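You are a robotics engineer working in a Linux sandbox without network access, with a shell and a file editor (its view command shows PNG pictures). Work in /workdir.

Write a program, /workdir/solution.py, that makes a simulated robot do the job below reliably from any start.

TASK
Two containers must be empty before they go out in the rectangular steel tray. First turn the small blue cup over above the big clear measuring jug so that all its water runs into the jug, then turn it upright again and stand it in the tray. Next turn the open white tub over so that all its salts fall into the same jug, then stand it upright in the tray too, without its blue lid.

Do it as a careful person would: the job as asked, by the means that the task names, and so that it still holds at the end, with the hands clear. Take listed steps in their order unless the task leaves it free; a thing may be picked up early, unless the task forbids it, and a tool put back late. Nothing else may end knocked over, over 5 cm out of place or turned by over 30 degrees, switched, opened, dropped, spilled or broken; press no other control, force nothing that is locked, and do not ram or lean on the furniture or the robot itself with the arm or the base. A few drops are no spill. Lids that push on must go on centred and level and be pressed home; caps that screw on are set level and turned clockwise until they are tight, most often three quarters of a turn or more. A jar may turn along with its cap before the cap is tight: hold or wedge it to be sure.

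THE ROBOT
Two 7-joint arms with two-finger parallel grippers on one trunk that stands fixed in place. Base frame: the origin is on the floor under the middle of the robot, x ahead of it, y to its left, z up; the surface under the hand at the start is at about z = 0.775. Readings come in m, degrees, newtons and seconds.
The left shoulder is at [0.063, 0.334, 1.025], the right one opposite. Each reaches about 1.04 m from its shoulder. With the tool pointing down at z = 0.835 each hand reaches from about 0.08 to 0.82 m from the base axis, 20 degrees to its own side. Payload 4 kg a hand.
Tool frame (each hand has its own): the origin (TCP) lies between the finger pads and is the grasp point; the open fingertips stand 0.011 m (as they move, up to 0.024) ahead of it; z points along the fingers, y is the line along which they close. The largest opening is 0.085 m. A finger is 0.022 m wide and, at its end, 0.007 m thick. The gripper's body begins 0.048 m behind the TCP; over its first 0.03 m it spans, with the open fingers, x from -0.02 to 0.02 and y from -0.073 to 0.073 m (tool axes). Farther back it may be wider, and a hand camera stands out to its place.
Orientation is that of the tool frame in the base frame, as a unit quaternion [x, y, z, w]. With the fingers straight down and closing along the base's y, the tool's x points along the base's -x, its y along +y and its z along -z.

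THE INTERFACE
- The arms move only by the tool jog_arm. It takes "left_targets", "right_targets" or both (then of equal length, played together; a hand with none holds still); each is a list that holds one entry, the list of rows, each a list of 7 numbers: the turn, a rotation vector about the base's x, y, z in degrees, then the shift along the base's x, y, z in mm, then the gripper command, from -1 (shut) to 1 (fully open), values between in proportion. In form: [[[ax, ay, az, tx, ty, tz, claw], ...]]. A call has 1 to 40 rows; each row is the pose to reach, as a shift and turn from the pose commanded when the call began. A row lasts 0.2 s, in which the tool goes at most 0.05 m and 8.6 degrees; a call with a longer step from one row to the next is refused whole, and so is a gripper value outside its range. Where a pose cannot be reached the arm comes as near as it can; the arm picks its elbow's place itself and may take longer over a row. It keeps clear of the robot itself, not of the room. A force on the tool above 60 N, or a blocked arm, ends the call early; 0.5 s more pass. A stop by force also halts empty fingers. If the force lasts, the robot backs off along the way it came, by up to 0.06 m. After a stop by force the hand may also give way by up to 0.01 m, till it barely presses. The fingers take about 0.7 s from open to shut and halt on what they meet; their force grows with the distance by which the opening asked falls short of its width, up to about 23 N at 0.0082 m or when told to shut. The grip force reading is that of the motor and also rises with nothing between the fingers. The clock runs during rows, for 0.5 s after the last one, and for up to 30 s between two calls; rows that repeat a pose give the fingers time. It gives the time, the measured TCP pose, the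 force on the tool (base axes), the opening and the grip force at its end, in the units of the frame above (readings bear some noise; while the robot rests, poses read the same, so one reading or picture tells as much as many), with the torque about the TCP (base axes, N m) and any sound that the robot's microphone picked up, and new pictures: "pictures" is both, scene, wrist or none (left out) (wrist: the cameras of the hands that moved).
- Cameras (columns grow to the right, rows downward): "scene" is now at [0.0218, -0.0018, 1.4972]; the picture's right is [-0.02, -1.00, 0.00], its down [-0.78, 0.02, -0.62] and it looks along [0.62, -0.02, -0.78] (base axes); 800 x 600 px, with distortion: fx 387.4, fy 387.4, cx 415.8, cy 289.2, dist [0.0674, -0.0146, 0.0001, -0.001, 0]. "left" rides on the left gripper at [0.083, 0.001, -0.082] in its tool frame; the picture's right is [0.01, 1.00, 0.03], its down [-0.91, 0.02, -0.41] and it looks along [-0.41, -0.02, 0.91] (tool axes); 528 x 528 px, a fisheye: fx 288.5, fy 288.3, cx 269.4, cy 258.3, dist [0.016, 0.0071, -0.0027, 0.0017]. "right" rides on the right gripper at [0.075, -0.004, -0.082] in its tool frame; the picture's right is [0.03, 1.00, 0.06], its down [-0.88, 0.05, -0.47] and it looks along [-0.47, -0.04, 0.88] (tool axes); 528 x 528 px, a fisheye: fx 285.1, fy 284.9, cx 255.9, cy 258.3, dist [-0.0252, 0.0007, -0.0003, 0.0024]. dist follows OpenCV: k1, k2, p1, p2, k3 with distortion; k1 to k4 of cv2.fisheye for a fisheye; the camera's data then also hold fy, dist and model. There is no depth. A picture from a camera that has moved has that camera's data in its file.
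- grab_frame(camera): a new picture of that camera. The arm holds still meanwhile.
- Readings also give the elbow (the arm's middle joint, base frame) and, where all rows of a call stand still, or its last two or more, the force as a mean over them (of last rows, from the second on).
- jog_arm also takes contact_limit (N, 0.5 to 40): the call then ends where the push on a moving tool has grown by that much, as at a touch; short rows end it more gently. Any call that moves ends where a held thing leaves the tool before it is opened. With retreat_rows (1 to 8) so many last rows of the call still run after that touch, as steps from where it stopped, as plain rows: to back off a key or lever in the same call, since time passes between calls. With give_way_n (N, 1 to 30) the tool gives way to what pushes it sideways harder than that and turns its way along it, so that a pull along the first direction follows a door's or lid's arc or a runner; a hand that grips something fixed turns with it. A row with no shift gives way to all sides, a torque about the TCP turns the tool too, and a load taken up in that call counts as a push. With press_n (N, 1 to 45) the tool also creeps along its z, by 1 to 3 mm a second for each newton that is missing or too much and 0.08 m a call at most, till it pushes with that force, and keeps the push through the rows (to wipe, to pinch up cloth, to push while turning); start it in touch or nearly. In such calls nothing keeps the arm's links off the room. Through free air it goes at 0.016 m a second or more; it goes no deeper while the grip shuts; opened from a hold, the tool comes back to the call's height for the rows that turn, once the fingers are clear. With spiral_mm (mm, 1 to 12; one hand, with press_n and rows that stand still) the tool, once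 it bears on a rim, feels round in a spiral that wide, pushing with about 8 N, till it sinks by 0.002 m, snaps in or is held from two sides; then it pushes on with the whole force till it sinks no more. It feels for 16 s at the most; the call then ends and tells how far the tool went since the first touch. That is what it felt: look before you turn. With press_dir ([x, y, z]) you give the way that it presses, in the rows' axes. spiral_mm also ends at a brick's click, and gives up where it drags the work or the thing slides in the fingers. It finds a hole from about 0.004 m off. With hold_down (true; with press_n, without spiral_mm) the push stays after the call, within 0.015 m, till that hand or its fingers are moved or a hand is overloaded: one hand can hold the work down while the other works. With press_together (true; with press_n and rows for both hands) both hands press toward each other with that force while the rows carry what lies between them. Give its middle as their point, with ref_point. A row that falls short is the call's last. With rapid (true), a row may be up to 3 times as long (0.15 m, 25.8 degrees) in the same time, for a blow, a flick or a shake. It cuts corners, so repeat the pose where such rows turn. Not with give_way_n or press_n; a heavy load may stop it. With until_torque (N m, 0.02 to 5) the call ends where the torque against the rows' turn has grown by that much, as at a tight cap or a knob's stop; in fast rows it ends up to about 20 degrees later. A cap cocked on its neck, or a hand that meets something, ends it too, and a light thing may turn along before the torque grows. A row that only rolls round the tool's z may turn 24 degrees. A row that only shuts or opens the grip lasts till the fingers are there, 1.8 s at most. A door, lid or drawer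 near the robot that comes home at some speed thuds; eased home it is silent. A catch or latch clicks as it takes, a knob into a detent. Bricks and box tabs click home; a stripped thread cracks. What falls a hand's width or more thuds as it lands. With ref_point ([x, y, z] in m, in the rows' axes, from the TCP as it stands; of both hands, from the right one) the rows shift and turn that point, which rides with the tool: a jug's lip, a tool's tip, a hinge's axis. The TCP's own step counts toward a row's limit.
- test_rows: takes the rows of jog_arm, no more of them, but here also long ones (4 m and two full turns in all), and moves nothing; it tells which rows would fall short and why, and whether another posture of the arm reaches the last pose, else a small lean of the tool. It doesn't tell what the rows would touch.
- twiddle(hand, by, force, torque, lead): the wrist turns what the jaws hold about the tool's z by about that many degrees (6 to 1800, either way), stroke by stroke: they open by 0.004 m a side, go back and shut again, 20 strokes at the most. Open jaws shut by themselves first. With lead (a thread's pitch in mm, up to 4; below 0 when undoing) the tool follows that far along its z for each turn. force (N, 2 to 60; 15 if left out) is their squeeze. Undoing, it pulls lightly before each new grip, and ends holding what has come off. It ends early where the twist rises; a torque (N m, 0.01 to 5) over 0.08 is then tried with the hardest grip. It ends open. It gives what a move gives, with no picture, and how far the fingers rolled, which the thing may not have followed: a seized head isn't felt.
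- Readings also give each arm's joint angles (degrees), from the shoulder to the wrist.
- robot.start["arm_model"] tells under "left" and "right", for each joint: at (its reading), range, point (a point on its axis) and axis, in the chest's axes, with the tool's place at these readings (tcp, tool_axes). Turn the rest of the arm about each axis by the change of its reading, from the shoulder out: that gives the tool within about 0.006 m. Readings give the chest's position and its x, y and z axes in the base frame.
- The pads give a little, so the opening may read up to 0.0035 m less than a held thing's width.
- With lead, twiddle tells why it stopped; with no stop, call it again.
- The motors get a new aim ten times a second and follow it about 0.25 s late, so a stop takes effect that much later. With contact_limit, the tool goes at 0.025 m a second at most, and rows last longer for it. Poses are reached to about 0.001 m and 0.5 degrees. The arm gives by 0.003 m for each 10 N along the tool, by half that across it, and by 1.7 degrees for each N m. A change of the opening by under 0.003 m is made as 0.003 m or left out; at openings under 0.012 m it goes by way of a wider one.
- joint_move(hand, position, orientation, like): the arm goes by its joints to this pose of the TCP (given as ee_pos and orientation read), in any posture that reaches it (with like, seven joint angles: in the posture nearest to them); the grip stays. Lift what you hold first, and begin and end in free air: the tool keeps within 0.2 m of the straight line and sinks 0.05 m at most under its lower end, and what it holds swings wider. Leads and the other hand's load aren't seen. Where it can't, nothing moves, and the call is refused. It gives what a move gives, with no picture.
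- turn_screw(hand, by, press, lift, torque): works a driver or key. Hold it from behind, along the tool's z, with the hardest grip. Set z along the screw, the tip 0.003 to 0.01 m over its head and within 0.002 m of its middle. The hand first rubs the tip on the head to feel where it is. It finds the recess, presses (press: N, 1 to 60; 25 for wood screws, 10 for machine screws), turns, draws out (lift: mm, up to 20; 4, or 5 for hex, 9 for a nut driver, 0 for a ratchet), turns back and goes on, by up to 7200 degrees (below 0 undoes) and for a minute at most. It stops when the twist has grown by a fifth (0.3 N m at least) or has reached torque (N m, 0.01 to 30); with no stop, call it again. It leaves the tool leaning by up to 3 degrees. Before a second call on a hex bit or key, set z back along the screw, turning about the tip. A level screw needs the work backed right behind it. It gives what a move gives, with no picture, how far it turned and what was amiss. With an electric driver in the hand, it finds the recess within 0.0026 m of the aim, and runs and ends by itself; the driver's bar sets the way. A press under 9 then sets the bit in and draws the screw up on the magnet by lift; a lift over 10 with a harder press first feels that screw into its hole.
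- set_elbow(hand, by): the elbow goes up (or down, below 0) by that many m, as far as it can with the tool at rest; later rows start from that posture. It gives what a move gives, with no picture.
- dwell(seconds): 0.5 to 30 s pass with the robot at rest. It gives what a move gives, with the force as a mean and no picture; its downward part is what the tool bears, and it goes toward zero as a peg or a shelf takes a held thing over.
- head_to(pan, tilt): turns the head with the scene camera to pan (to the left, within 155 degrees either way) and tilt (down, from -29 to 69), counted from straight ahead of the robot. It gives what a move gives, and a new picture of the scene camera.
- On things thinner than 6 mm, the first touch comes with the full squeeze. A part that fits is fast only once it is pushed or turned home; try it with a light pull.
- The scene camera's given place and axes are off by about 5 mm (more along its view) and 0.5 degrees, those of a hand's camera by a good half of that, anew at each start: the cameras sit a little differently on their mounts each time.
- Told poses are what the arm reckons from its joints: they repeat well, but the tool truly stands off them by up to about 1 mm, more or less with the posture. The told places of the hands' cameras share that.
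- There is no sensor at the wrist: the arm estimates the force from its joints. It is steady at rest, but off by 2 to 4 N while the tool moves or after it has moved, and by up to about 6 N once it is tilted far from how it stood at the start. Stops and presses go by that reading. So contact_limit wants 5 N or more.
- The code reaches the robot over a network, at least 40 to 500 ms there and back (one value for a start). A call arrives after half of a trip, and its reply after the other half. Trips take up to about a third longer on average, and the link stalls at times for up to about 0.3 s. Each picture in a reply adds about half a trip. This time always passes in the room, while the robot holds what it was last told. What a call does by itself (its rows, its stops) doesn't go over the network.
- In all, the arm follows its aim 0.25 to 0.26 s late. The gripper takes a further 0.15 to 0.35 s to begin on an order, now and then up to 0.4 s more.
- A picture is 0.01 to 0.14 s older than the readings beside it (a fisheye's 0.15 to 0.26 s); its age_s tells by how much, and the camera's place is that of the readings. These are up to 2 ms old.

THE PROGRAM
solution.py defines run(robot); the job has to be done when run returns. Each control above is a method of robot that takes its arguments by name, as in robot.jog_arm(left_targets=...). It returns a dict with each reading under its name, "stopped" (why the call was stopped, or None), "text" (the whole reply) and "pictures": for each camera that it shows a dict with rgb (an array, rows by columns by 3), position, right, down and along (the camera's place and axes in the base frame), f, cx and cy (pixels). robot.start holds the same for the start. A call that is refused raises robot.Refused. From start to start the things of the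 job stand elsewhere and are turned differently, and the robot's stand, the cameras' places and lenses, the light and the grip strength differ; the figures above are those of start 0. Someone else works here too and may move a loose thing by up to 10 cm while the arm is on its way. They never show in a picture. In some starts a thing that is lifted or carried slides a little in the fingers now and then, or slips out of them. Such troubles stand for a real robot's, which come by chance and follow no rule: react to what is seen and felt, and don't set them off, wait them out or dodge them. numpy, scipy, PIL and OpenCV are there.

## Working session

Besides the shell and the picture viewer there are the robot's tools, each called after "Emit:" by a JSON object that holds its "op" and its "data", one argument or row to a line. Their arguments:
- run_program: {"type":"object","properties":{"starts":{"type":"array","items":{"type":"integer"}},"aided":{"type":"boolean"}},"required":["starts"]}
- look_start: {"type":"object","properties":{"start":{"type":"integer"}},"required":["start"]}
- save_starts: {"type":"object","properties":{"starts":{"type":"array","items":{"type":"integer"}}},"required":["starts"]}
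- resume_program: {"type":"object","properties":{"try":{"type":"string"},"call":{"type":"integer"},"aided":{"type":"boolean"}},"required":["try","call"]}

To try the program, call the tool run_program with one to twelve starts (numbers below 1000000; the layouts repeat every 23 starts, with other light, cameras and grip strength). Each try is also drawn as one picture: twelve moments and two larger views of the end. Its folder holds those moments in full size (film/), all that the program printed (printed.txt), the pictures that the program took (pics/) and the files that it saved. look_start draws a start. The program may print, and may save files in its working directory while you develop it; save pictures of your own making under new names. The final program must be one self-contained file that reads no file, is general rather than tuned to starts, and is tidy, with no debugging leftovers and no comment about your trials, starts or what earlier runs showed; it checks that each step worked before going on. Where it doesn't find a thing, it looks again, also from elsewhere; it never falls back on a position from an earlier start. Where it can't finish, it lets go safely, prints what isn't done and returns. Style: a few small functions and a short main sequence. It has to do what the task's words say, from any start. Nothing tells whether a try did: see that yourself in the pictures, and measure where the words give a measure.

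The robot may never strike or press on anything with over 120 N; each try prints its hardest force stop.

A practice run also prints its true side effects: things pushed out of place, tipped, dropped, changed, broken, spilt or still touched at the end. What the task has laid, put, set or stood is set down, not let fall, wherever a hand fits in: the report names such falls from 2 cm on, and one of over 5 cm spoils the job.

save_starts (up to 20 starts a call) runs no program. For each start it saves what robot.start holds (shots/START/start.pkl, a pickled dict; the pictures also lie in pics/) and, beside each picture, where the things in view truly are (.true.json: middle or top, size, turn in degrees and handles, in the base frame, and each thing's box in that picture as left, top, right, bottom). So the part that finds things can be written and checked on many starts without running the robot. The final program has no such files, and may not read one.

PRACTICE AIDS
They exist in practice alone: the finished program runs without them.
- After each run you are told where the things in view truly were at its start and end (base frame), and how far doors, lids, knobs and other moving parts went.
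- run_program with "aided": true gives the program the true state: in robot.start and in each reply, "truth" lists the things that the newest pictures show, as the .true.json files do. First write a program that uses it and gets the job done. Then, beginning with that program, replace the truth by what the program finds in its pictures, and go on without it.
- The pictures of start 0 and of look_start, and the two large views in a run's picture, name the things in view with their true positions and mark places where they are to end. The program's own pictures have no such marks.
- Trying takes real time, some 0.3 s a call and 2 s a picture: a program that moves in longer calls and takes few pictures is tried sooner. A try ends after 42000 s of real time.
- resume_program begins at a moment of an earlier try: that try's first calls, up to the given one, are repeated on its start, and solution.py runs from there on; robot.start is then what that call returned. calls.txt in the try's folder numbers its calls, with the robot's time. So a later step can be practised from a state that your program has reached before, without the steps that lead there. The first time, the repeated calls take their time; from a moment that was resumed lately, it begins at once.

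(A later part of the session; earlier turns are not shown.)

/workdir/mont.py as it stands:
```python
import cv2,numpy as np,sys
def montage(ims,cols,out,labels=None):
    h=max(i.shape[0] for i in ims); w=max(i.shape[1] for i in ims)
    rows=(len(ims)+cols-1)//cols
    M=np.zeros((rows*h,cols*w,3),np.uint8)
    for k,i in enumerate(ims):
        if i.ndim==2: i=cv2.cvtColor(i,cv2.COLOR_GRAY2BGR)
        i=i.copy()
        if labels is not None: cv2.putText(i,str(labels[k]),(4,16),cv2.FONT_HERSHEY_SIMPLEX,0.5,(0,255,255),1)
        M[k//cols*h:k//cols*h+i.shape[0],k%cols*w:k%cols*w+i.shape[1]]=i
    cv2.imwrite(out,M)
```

View /workdir/v/m0.png

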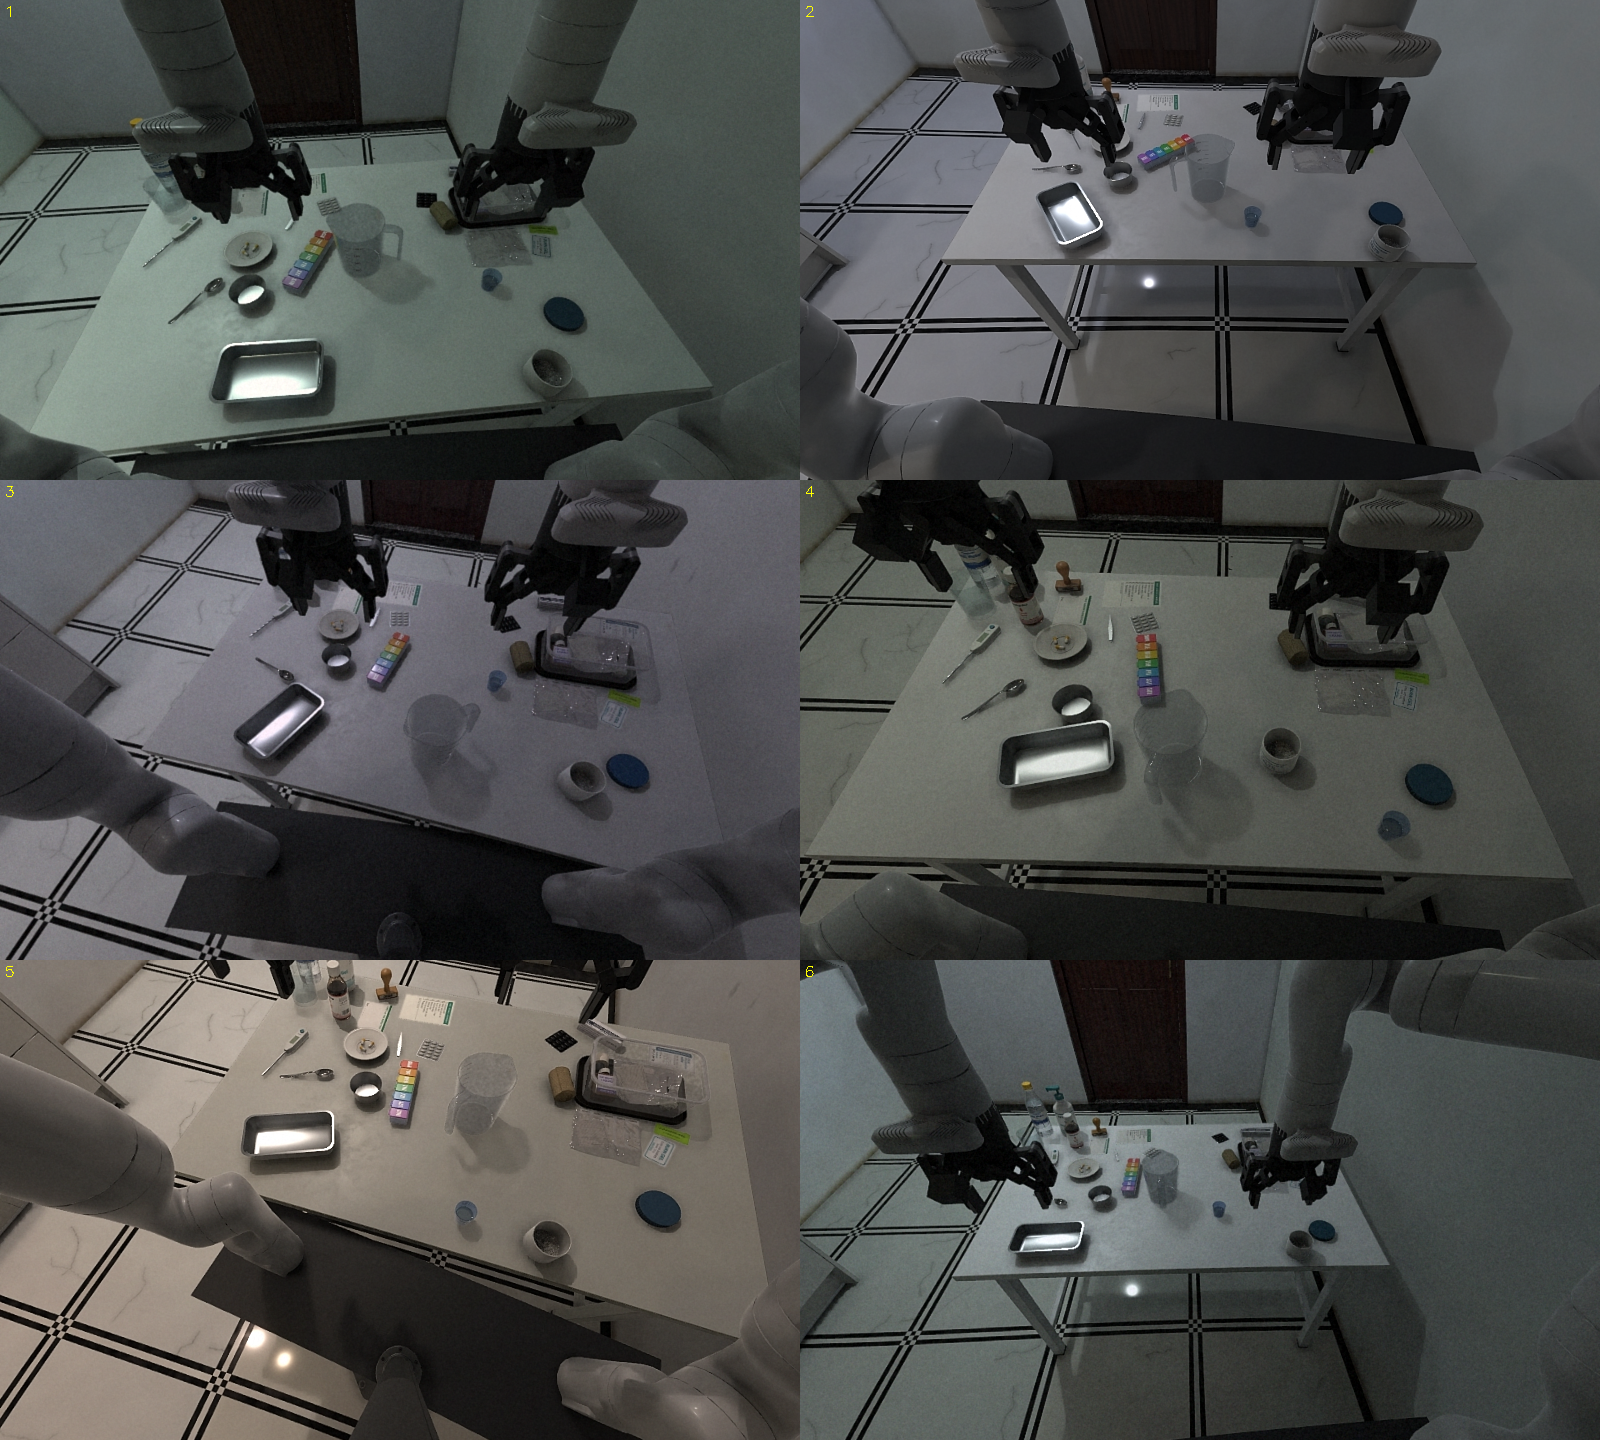

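View /workdir/v/m1.png

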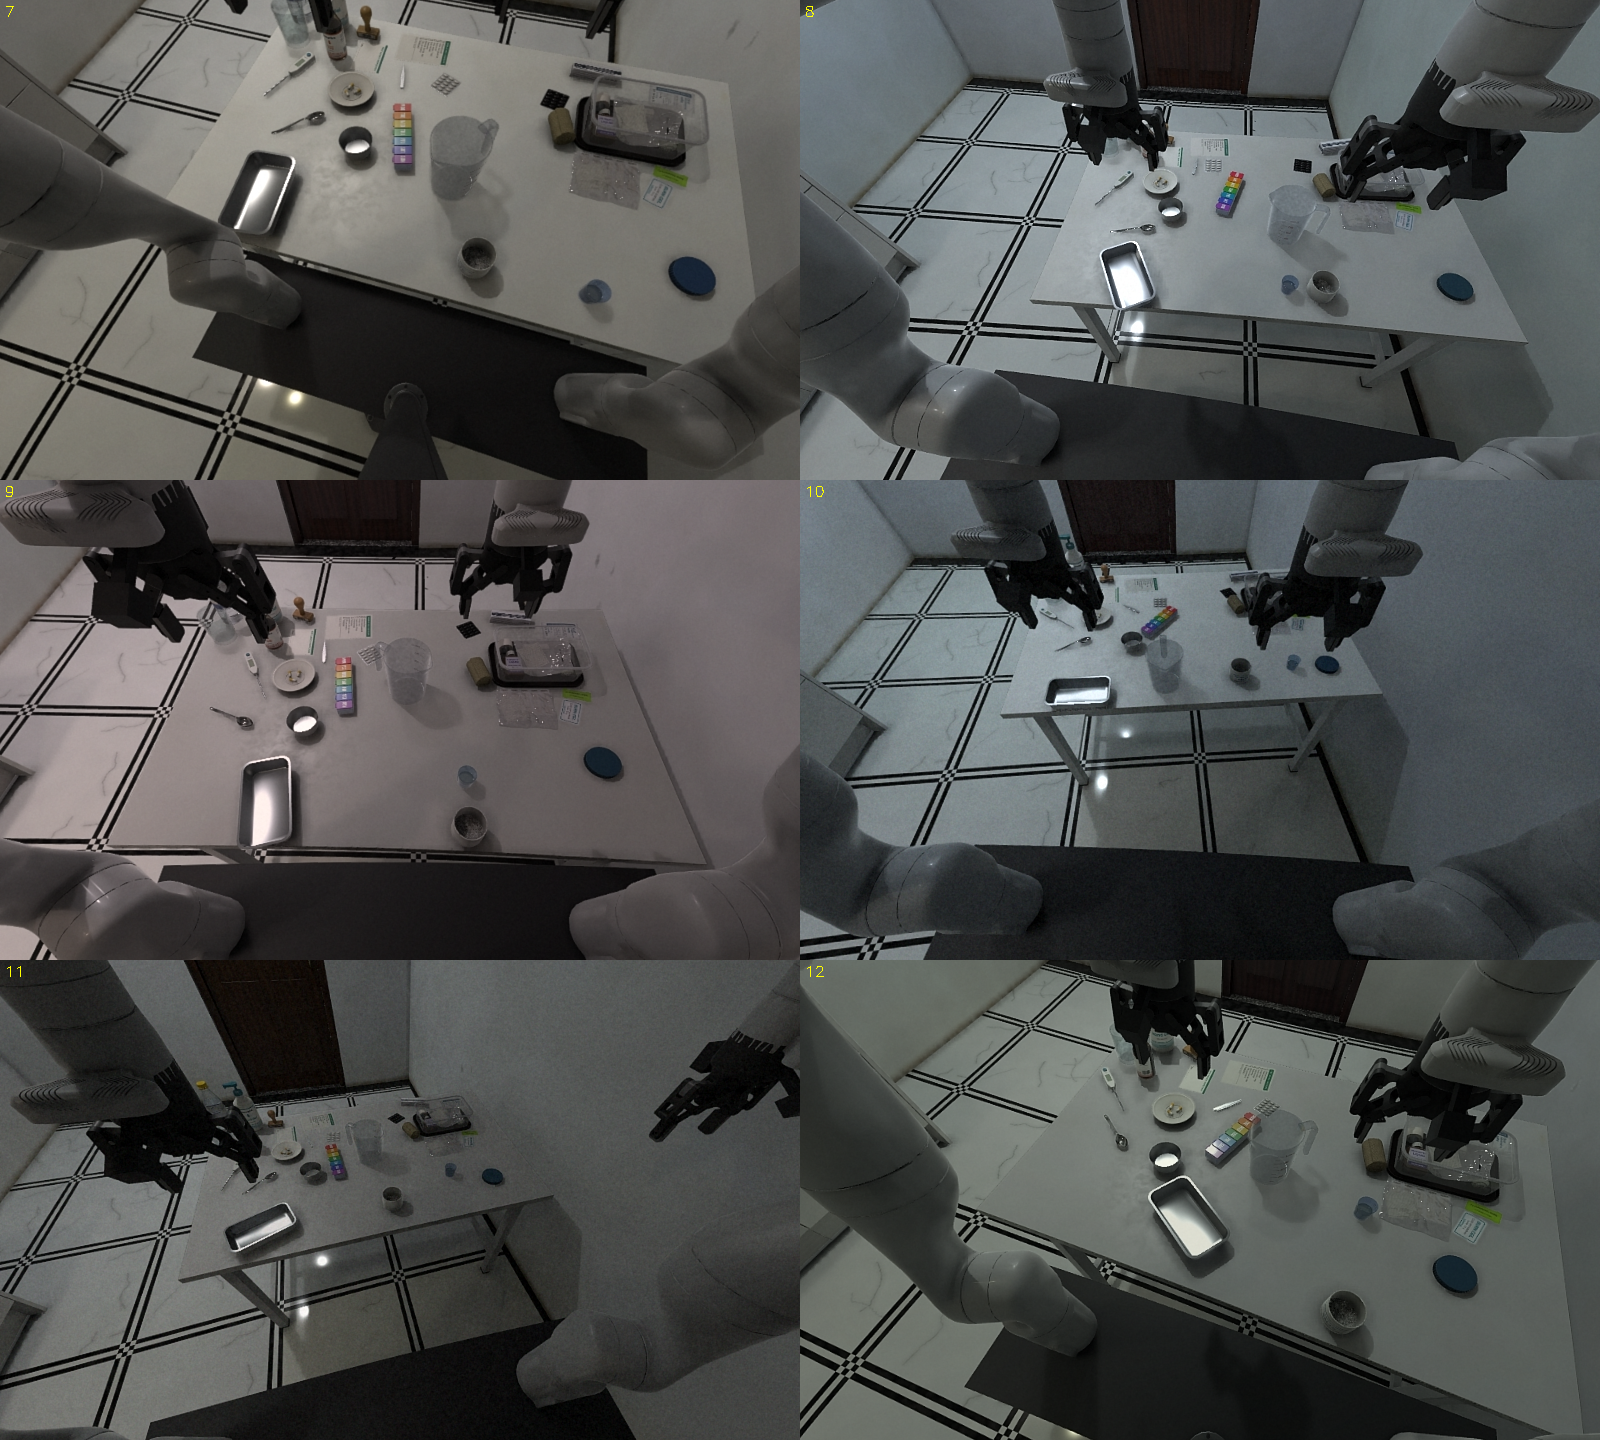

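```bash
cd /workdir; cat > base.py <<'E'
import numpy as np, cv2, pickle
from scipy.spatial.transform import Rotation as Rot

def pose(p, R):
    T=np.eye(4); T[:3,:3]=R; T[:3,3]=p; return T
def turn(axis,deg):
    return Rot.from_rotvec(np.array(axis,float)*np.radians(deg)).as_matrix()
def aim(yaw,pitch,roll=0):
    "tool z points to heading yaw, pitch below level; camera on top"
    return turn([0,0,1],yaw)@turn([0,1,0],pitch)@np.array([[0,0,1],[0,-1,0],[1,0,0.]])@turn([0,0,1],roll)
class Bot:
    def __init__(s,robot):
        s.r=robot; s.last=robot.start; s.claw={'left':1,'right':1}; s.log=[]
    def tcp(s,h):
        return pose(s.last[h+'_ee_pos'],Rot.from_quat(s.last[h+'_orientation']).as_matrix())
    def move(s,h,goals,step=0.04,deg=8,claw=None,**kw):
        if claw is not None: s.claw[h]=claw
        path=[]; a=s.tcp(h)
        for b in goals:
            rv=Rot.from_matrix(b[:3,:3]@a[:3,:3].T).as_rotvec(); d=b[:3,3]-a[:3,3]
            n=max(1,int(np.ceil(max(np.linalg.norm(d)/step,np.degrees(np.linalg.norm(rv))/deg))))
            path+=[pose(a[:3,3]+d*t,Rot.from_rotvec(rv*t).as_matrix()@a[:3,:3]) for t in np.arange(1,n+1)/n]
            a=b
        for i in range(0,len(path),40):
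            a=s.tcp(h)
            rows=[[*np.degrees(Rot.from_matrix(b[:3,:3]@a[:3,:3].T).as_rotvec()),*(1000*(b[:3,3]-a[:3,3])),s.claw[h]] for b in path[i:i+40]]
            s.last=s.r.jog_arm(**{h+'_targets':[np.array(rows).tolist()]},**kw)
            if s.last['stopped']: print('STOP',s.last['stopped']); break
        e=np.linalg.norm(s.tcp(h)[:3,3]-goals[-1][:3,3])
        print(h,'t=%.1f'%s.last['clock'],'err %.4f'%e,s.last[h+'_joint angles'],s.last[h+'_opening'],s.last[h+'_grip_force'],s.last[h+'_contact_force'])
        return s.last
    def pic(s,c):
        r=s.r.grab_frame(camera=c); return r
E
cat base.py > solution.py; cat >> solution.py <<'E'
def run(robot):
    b=Bot(robot)
    T={t['name']:t for t in robot.start['truth']}
    print(T.keys())
    cup=np.array(T['blue dosing cup']['centre']); jug=np.array(T['measuring jug']['centre']); tub=np.array(T['salts tub']['centre']); tray=np.array(T['dressing tray']['top'])
    for h,y in (('left',.35),('right',-.3)):
        q=list(robot.start[h+'_joint angles']); q[6]=0; q[0]=0
        r=robot.joint_move(hand=h,position=[0.4,y,1.1],orientation=Rot.from_matrix(aim(0,65)).as_quat().tolist(),like=q)
        b.last=r
    print(r['text'])
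    r=b.pic('scene'); print(r.keys(), r['text'])
    b.pic('left'); b.pic('right')
    b.move('left',[pose(tray+[-0.03,0,0.12],aim(0,45))]); b.pic('left')
    b.move('right',[pose(tub+[-0.05,0,0.1],aim(0,45))]); b.pic('right')
    b.move('right',[pose(cup+[-0.05,-0.03,0.1],aim(30,40))]); b.pic('right')
    b.move('right',[pose(jug+[-0.15,-0.03,0.15],aim(30,40))]); b.pic('right')
    b.move('right',[pose(jug+[-0.03,-0.03,0.17],aim(30,45))]); b.pic('right')
    b.move('left',[pose([0.4,0.4,1.1],aim(0,65))])
    b.move('right',[pose([0.3,0.1,1.15],aim(90,0))]); b.pic('scene')
    b.move('right',[pose([0.3,0.1,1.15],aim(90,0,50))]); b.pic('scene')
    b.move('right',[pose([0.3,0.1,1.15],aim(90,0,140))]); b.pic('scene')
    b.move('right',[pose([0.3,0.1,1.15],aim(90,0,140))],claw=0); b.pic('scene')
    b.move('right',[pose([0.3,0.1,1.15],aim(90,0,50)),pose([0.3,0.1,1.15],aim(90,0,-40))]); b.pic('scene')
    print(robot.test_rows(right_targets=[[[0,0,0,300,0,0,1],[0,0,0,600,0,0,1],[0,0,0,900,0,0,1]]]))
E
```

```text
(no output)
```

Emit:
{"op": "run_program", "data": {
  "starts": [0],
  "aided": true
}}

```text
start 0: the program ran to its end; ended at 49 s after 27 calls; force stops 0; side effects: none; picture: runs/003_start0/film.png
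truly, at the start (base frame, m): blue dosing cup middle [0.421, -0.154, 0.797], turned -179.0 degrees; measuring jug middle [0.66, -0.118, 0.852], turned 85.0 degrees; dressing tray top [0.338, 0.365, 0.779], turned 18.0 degrees; salts tub middle [0.36, -0.386, 0.805], turned 174.0 degrees
truly, at the end (base frame, m): blue dosing cup middle [0.421, -0.154, 0.797], turned -179.0 degrees; measuring jug middle [0.66, -0.118, 0.852], turned 85.0 degrees; dressing tray top [0.338, 0.365, 0.779], turned 18.0 degrees; salts tub middle [0.36, -0.386, 0.805], turned 174.0 degrees; dressing tray middle [0.338, 0.365, 0.796], turned 18.0 degrees; teaspoon middle [0.521, 0.369, 0.783], turned -95.0 degrees; steel gallipot middle [0.586, 0.235, 0.794], turned -139.0 degrees; Sunday lid middle [0.613, 0.147, 0.801], turned to -0.0 degrees (shut 0.0, open 125.0)
truly, parts that move: Sunday lid turns from 0 (shut) to 125 (open) degrees: -0 at the start, -0 to -0 on the way, -0 at the end; Saturday lid turns from 0 (shut) to 125 (open) degrees: -0 at the start, -0 to -0 on the way, -0 at the end; Monday lid turns from 0 (shut) to 125 (open) degrees: -0 at the start, -0 to -0 on the way, -0 at the end; Tuesday lid turns from 0 (shut) to 125 (open) degrees: -0 at the start, -0 to -0 on the way, -0 at the end; Wednesday lid turns from 0 (shut) to 125 (open) degrees: -0 at the start, -0 to -0 on the way, -0 at the end; Thursday lid turns from 0 (shut) to 125 (open) degrees: -0 at the start, -0 to -0 on the way, -0 at the end; Friday lid turns from 0 (shut) to 125 (open) degrees: -0 at the start, -0 to -0 on the way, -0 at the end
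7, 23.7, -25.4] 0.0851 0.1 [-2.2, 0.6, 1.8]
right t=26.7 err 0.0005 [137.9, -11.1, 120.4, 134.7, 21.3, -9.5, -5.3] 0.0851 0.0 [-1.4, -0.1, 2.7]
right t=28.6 err 0.0011 [150.7, -24.6, 130.1, 108.7, 22.6, 11.8, -0.6] 0.0851 0.1 [-2.7, -1.1, 2.2]
left t=30.5 err 0.0009 [-66.8, -15.1, -34.6, 111.4, -24.1, 61.0, 39.6] 0.0851 0.0 [-0.3, -1.6, -0.5]
right t=34.1 err 0.0007 [149.3, -54.0, 88.8, 136.9, 38.4, -26.6, 22.2] 0.0851 0.0 [-2.1, -2.3, 0.2]
right t=36.5 err 0.0008 [150.7, -63.3, 82.3, 136.9, 16.7, -21.7, -2.9] 0.0851 0.0 [-4.3, -2.1, 2.3]
right t=39.8 err 0.0006 [154.3, -74.8, 72.1, 136.7, -25.3, -23.4, -47.8] 0.0851 0.1 [-2.8, -1.3, 2.4]
right t=42.4 err 0.0005 [154.4, -74.9, 72.1, 136.8, -25.2, -23.6, -47.9] 0.0425 0.0 [-3.3, -1.2, 1.8]
right t=48.1 err 0.0004 [149.0, -46.1, 95.6, 136.7, 52.0, -33.4, 46.2] 0.0425 0.1 [-1.6, -2.2, 0.7]
{'stopped': None, 'text': 'right hand would fall short: row 2, 3 (row 2: joint 1 at its end (1 is at the shoulder); short by 0.151 m and 0.0 degrees; no clear posture reaches the last pose from here)', 'right hand would fall short': 'row 2, 3 (row 2: joint 1 at its end (1 is at the shoulder); short by 0.151 m and 0.0 degrees; no clear posture reaches the last pose from here)', 'truth': [{'name': 'blue dosing cup', 'centre': [0.421, -0.154, 0.797], 'size': [0.047, 0.045, 0.045], 'yaw': -179.0, 'tilt': 0, 'foot_top_z': [0.775, 0.82]}, {'name': 'measuring jug', 'centre': [0.66, -0.118, 0.852], 'size': [0.183, 0.127, 0.153], 'yaw': 85.0, 'tilt': 0, 'foot_top_z': [0.775, 0.928], 'handles': [[0.668, -0.033, 0.859]]}, {'name': 'dressing tray', 'top': [0.338, 0.365, 0.779], 'size': [0.182, 0.087], 'yaw': 18.0}, {'name': 'salts tub', 'centre': [0.36, -0.386, 0.805], 'size': [0.074, 0.074, 0.059], 'yaw': 174.0, 'tilt': 0, 'foot_top_z': [0.775, 0.834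]}, {'name': 'dressing tray', 'centre': [0.338, 0.365, 0.796], 'size': [0.207, 0.112, 0.042], 'yaw': 18.0, 'tilt': 0, 'foot_top_z': [0.775, 0.817]}, {'name': 'teaspoon', 'centre': [0.521, 0.369, 0.783], 'size': [0.148, 0.03, 0.015], 'yaw': -95.0, 'tilt': 0, 'foot_top_z': [0.775, 0.79], 'handles': [[0.522, 0.389, 0.782]]}, {'name': 'steel gallipot', 'centre': [0.586, 0.235, 0.794], 'size': [0.085, 0.083, 0.038], 'yaw': -139.0, 'tilt': 0, 'foot_top_z': [0.775, 0.813]}, {'name': 'Sunday lid', 'centre': [0.613, 0.147, 0.801], 'handles': [[0.631, 0.161, 0.799]], 'moves': 'turns', 'axis': [0.63, -0.78, 0.0], 'pivot': [0.595, 0.132, 0.8], 'now': -0.0, 'shut_open': [0.0, 125.0]}], 'pictures': {}}
```

```bash
cd /workdir; ls runs/003_start0 runs/003_start0/pics | head -70 | tr '\n' ' '; head -c 3500 runs/003_start0/printed.txt; python3 -c "
from mont import *
import glob
f=sorted(glob.glob('runs/003_start0/pics/*[tf]t.png')+glob.glob('runs/003_start0/pics/*right.png'))
f=[x for x in f if '000_' not in x]
montage([cv2.imread(x) for x in f[1:]],3,'v/a.png',[x[-14:] for x in f[1:]])
f=sorted(glob.glob('runs/003_start0/pics/*scene.png'))
f=[x for x in f if '000_' not in x]
montage([cv2.imread(x) for x in f],2,'v/b.png',[x[-14:] for x in f])
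"
```

```text
runs/003_start0: calls.txt film film.png pics printed.txt solution.py  runs/003_start0/pics: 000_left.json 000_left.png 000_right.json 000_right.png 000_scene.json 000_scene.png 005_scene.json 005_scene.png 006_left.json 006_left.png 007_right.json 007_right.png 009_left.json 009_left.png 012_right.json 012_right.png 014_right.json 014_right.png 016_right.json 016_right.png 019_right.json 019_right.png 023_scene.json 023_scene.png 025_scene.json 025_scene.png 027_scene.json 027_scene.png 029_scene.json 029_scene.png 032_scene.json 032_scene.png dict_keys(['blue dosing cup', 'measuring jug', 'dressing tray', 'salts tub'])
clock: 16.7
left_ee_pos: [0.3997, 0.3499, 1.0999]
left_orientation: [0.977, 0.0, 0.215, 0.0]
left_contact_force: [0.2, -1.1, 0.3]
left_torque: [0.15, 0.08, -0.11]
left_opening: 0.0851
left_grip_force: 0.1
left_joint angles: [-40.3, -14.8, -24.5, 112.6, -14.8, 57.5, 20.5]
left_elbow: [-0.0281, 0.263, 1.4311]
right_ee_pos: [0.4001, -0.2999, 1.1]
right_orientation: [0.977, 0.001, 0.215, 0.001]
right_contact_force: [-3.3, -0.5, 1.3]
right_torque: [-0.02, -0.29, 0.1]
right_opening: 0.0851
right_grip_force: 0.1
right_joint angles: [41.6, -15.9, 24.0, 113.7, 16.0, 57.8, -22.7]
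right_elbow: [-0.02, -0.409, 1.4301]
chest position: [0.0001, 0.0001, 1.0247]
chest axes: [[1.0, 0.0, 0.0], [0.0, 1.0, 0.0], [0.0, 0.0, 1.0]]
head pan, tilt: [-1.4, 51.5]
dict_keys(['stopped', 'text', 'taken', 'truth', 'pictures']) taken
left t=20.1 err 0.0988 [-53.8, -22.7, -22.5, 144.8, -50.9, 34.3, 68.4] 0.0851 0.0 [-0.5, -1.1, 0.3]
right t=21.9 err 0.1058 [29.7, -25.1, 22.9, 145.0, 31.0, 24.9, -30.1] 0.0851 0.1 [-2.4, 0.4, 2.0]
right t=23.2 err 0.1898 [25.7, -24.0, 20.6, 144.8, 26.7, 23.7, -25.4] 0.0851 0.1 [-2.2, 0.6, 1.8]
right t=26.7 err 0.0005 [137.9, -11.1, 120.4, 134.7, 21.3, -9.5, -5.3] 0.0851 0.0 [-1.4, -0.1, 2.7]
right t=28.6 err 0.0011 [150.7, -24.6, 130.1, 108.7, 22.6, 11.8, -0.6] 0.0851 0.1 [-2.7, -1.1, 2.2]
left t=30.5 err 0.0009 [-66.8, -15.1, -34.6, 111.4, -24.1, 61.0, 39.6] 0.0851 0.0 [-0.3, -1.6, -0.5]
right t=34.1 err 0.0007 [149.3, -54.0, 88.8, 136.9, 38.4, -26.6, 22.2] 0.0851 0.0 [-2.1, -2.3, 0.2]
right t=36.5 err 0.0008 [150.7, -63.3, 82.3, 136.9, 16.7, -21.7, -2.9] 0.0851 0.0 [-4.3, -2.1, 2.3]
right t=39.8 err 0.0006 [154.3, -74.8, 72.1, 136.7, -25.3, -23.4, -47.8] 0.0851 0.1 [-2.8, -1.3, 2.4]
right t=42.4 err 0.0005 [154.4, -74.9, 72.1, 136.8, -25.2, -23.6, -47.9] 0.0425 0.0 [-3.3, -1.2, 1.8]
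right t=48.1 err 0.0004 [149.0, -46.1, 95.6, 136.7, 52.0, -33.4, 46.2] 0.0425 0.1 [-1.6, -2.2, 0.7]
{'stopped': None, 'text': 'right hand would fall short: row 2, 3 (row 2: joint 1 at its end (1 is at the shoulder); short by 0.151 m and 0.0 degrees; no clear posture reaches the last pose from here)', 'right hand would fall short': 'row 2, 3 (row 2: joint 1 at its end (1 is at the shoulder); short by 0.151 m and 0.0 degrees; no clear posture reaches the last pose from here)', 'truth': [{'name': 'blue dosing cup', 'centre': [0.421, -0.154, 0.797], 'size': [0.047, 0.045, 0.045], 'yaw': -179.0, 'tilt': 0, 'foot_top_z': [0.775, 0.82]}, {'name': 'measuring jug', 'centre': [0.66, -0.118, 0.852], 'size': [0.183, 0.127, 0.153], 'yaw': 85.0, 'tilt': 0, 'foot_top_z': [0.775, 0.928], 'handles': [[0.668, -0.033, 0.859]]}, {'name': 'dressing tray', 'top': [0.338, 0.365, 0.779], 'size': [0.182, 0.087], 'yaw': 18.0}, {'name': 'salts tub', 'centre': [0.36, -0.386, 0.805], 'size': [0.074, 0.074, 0.059], 'yaw': 174.0, 'tilt': 0, 'foot_top_z': [0.775, 0.834]}, {'name': 'dressing tray', 'centre': [0.338, 0.365, 0.796], 'size': [0.207, 0.112, 0.042], 'yaw': 18.0, 'tilt': 0, 'foot_top_z': [0.775, 0.817]}, {'name': 'teaspoon', 'centre': [0.521, 0.369, 0.783], 'size': [0.148, 0.03, 0.015], 'yaw': -95.0, 'tilt': 0, 'foot_top_z': [0.775, 0.79], 'handles': [[0.522, 0.389, 0.782]]}, {'name': 'steel gallipot', 'centre': [0.586, 0.235, 0.794], 'size': [0.085, 0.083, 0.038], 'yaw': -139.0, 'tilt': 0, 'foot_top_z': [0.775, 0.813]}, {'name': 'Sunday lid', 'centre': [0.613, 0.147, 0.801], 'handles': [[0.631, 0.161
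```

View /workdir/v/a.png

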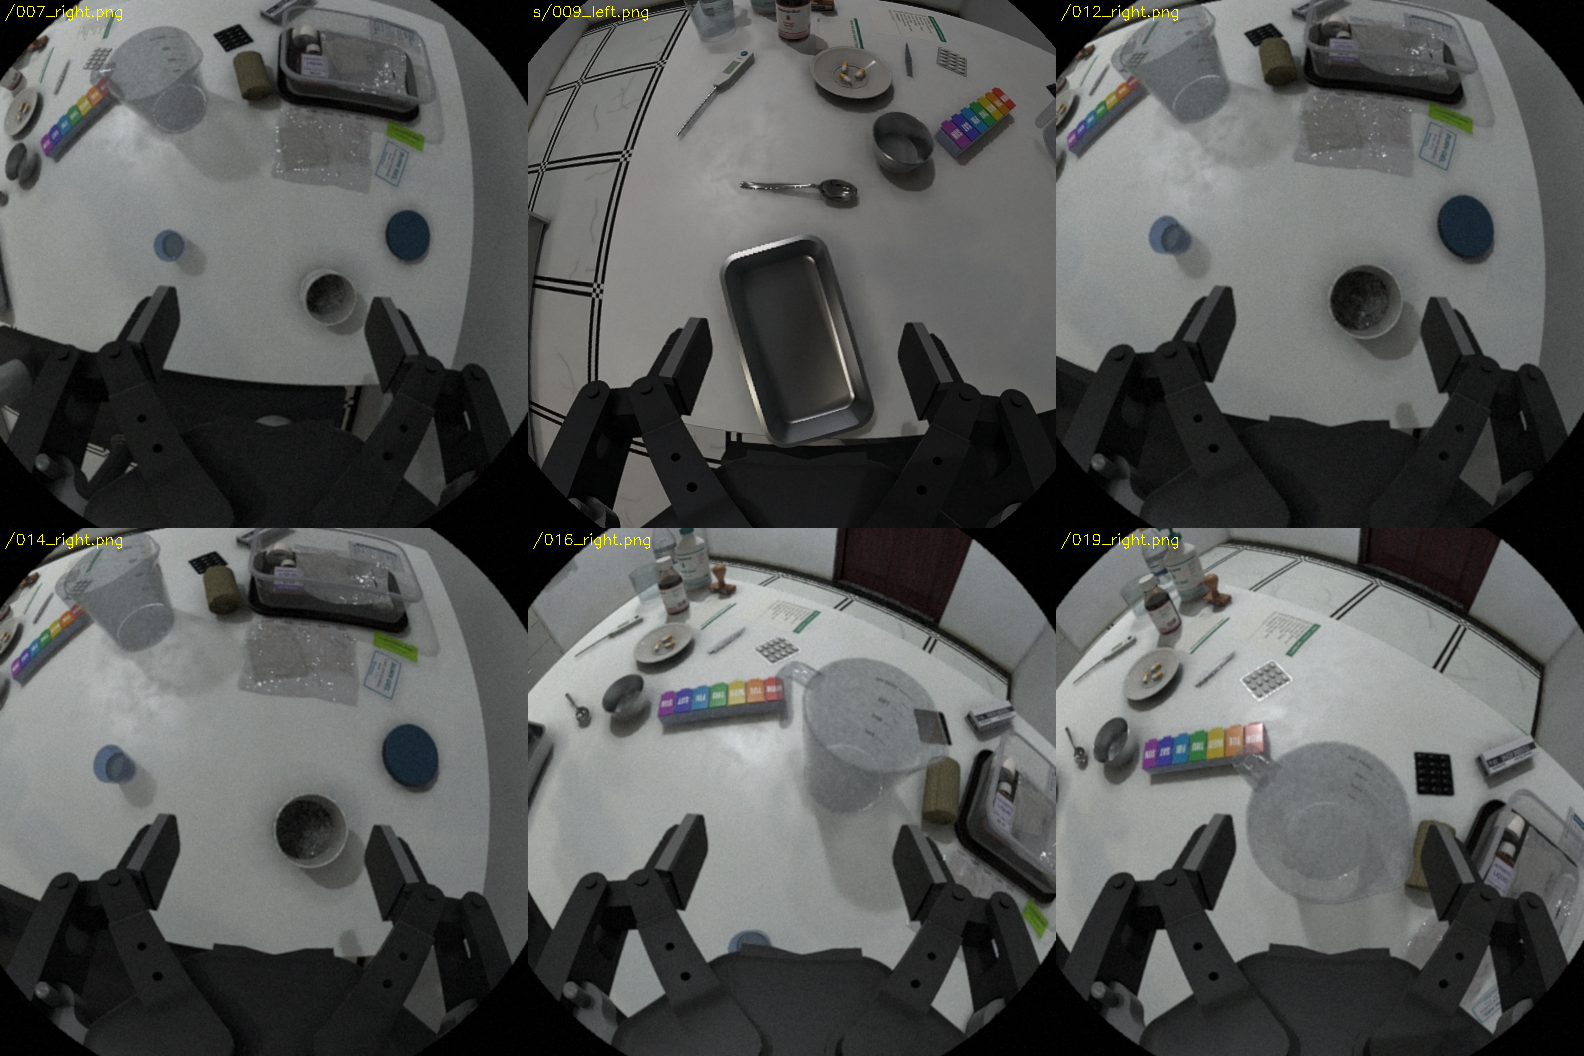

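View /workdir/v/b.png

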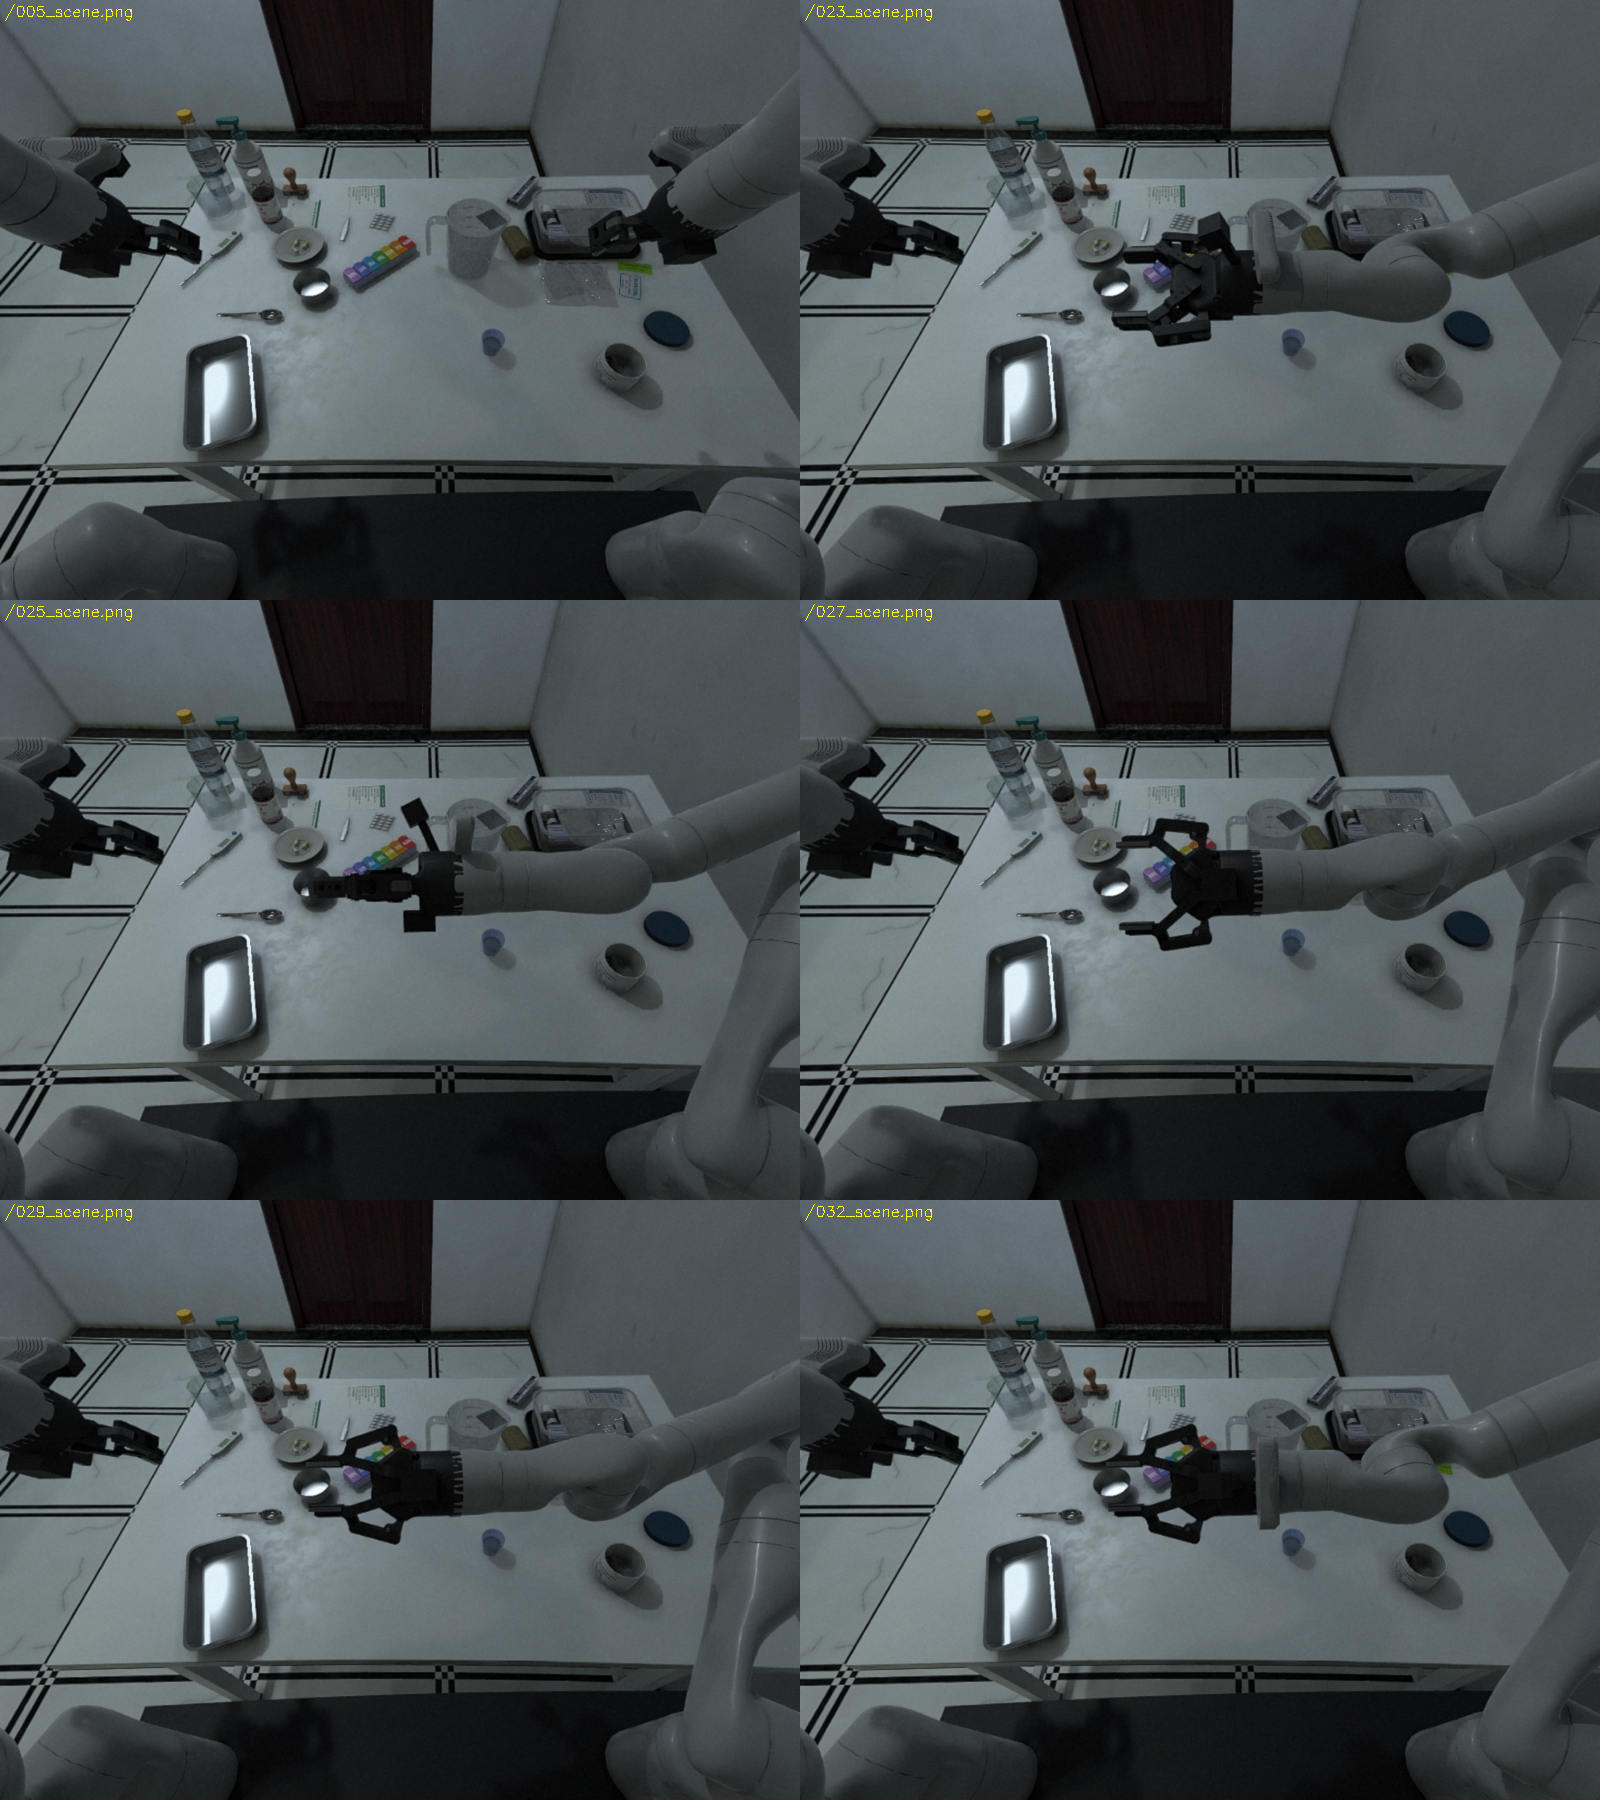

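```bash
cd /workdir; cat > cam.py <<'E'
import json,cv2,numpy as np
def load(f):
    d=json.load(open(f.replace('.png','.json')))
    d={k:(np.array(v) if isinstance(v,list) else v) for k,v in d.items()}
    d['rgb']=cv2.imread(f)[...,::-1].copy(); return d
def project(v,P):
    P=np.asarray(P,float)-v['position']
    x,y,z=P@v['right'],P@v['down'],P@v['along']
    k=v['dist']
    if v['model']=='fisheye':
        r=np.hypot(x,y)+1e-12; t=np.arctan2(r,z); t2=t*t
        g=t*(1+t2*(k[0]+t2*(k[1]+t2*(k[2]+t2*k[3]))))/r
        a,b=x*g,y*g
    else:
        x,y=x/z,y/z; r2=x*x+y*y; g=1+r2*(k[0]+r2*(k[1]+r2*k[4]))
        a=x*g+2*k[2]*x*y+k[3]*(r2+2*x*x); b=y*g+k[2]*(r2+2*y*y)+2*k[3]*x*y
    return np.stack([v['f']*a+v['cx'],v['fy']*b+v['cy']],-1)
E
python3 -c "
from cam import *; from base import *; from mont import *
ims=[]
for f,roll,ax in (('025',50,0),('032',-40,1)):
    v=load(f'runs/003_start0/pics/{f}_scene.png'); R=aim(90,0,roll); p=np.array([.3,.1,1.15])
    im=(255*(v['rgb'][180:380,280:680,::-1]/255.)**0.5).astype(np.uint8); im=cv2.resize(im,None,fx=3.5,fy=3.5,interpolation=cv2.INTER_CUBIC)
    for z in np.arange(-0.34,0.041,0.02):
        for x in np.arange(-0.1,0.121,0.02):
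            q=np.zeros(3);q[ax]=x;q[2]=z
            u=(project(v,p+R@q)+.5-[280,180])*3.5
            cv2.circle(im,tuple(u.astype(int)),2,(0,0,255) if abs(x)<1e-6 or abs(z*10-round(z*10))<1e-6 else (0,255,0),-1)
    ims.append(im)
montage(ims,1,'v/a.png')
"
```

```text
(no output)
```

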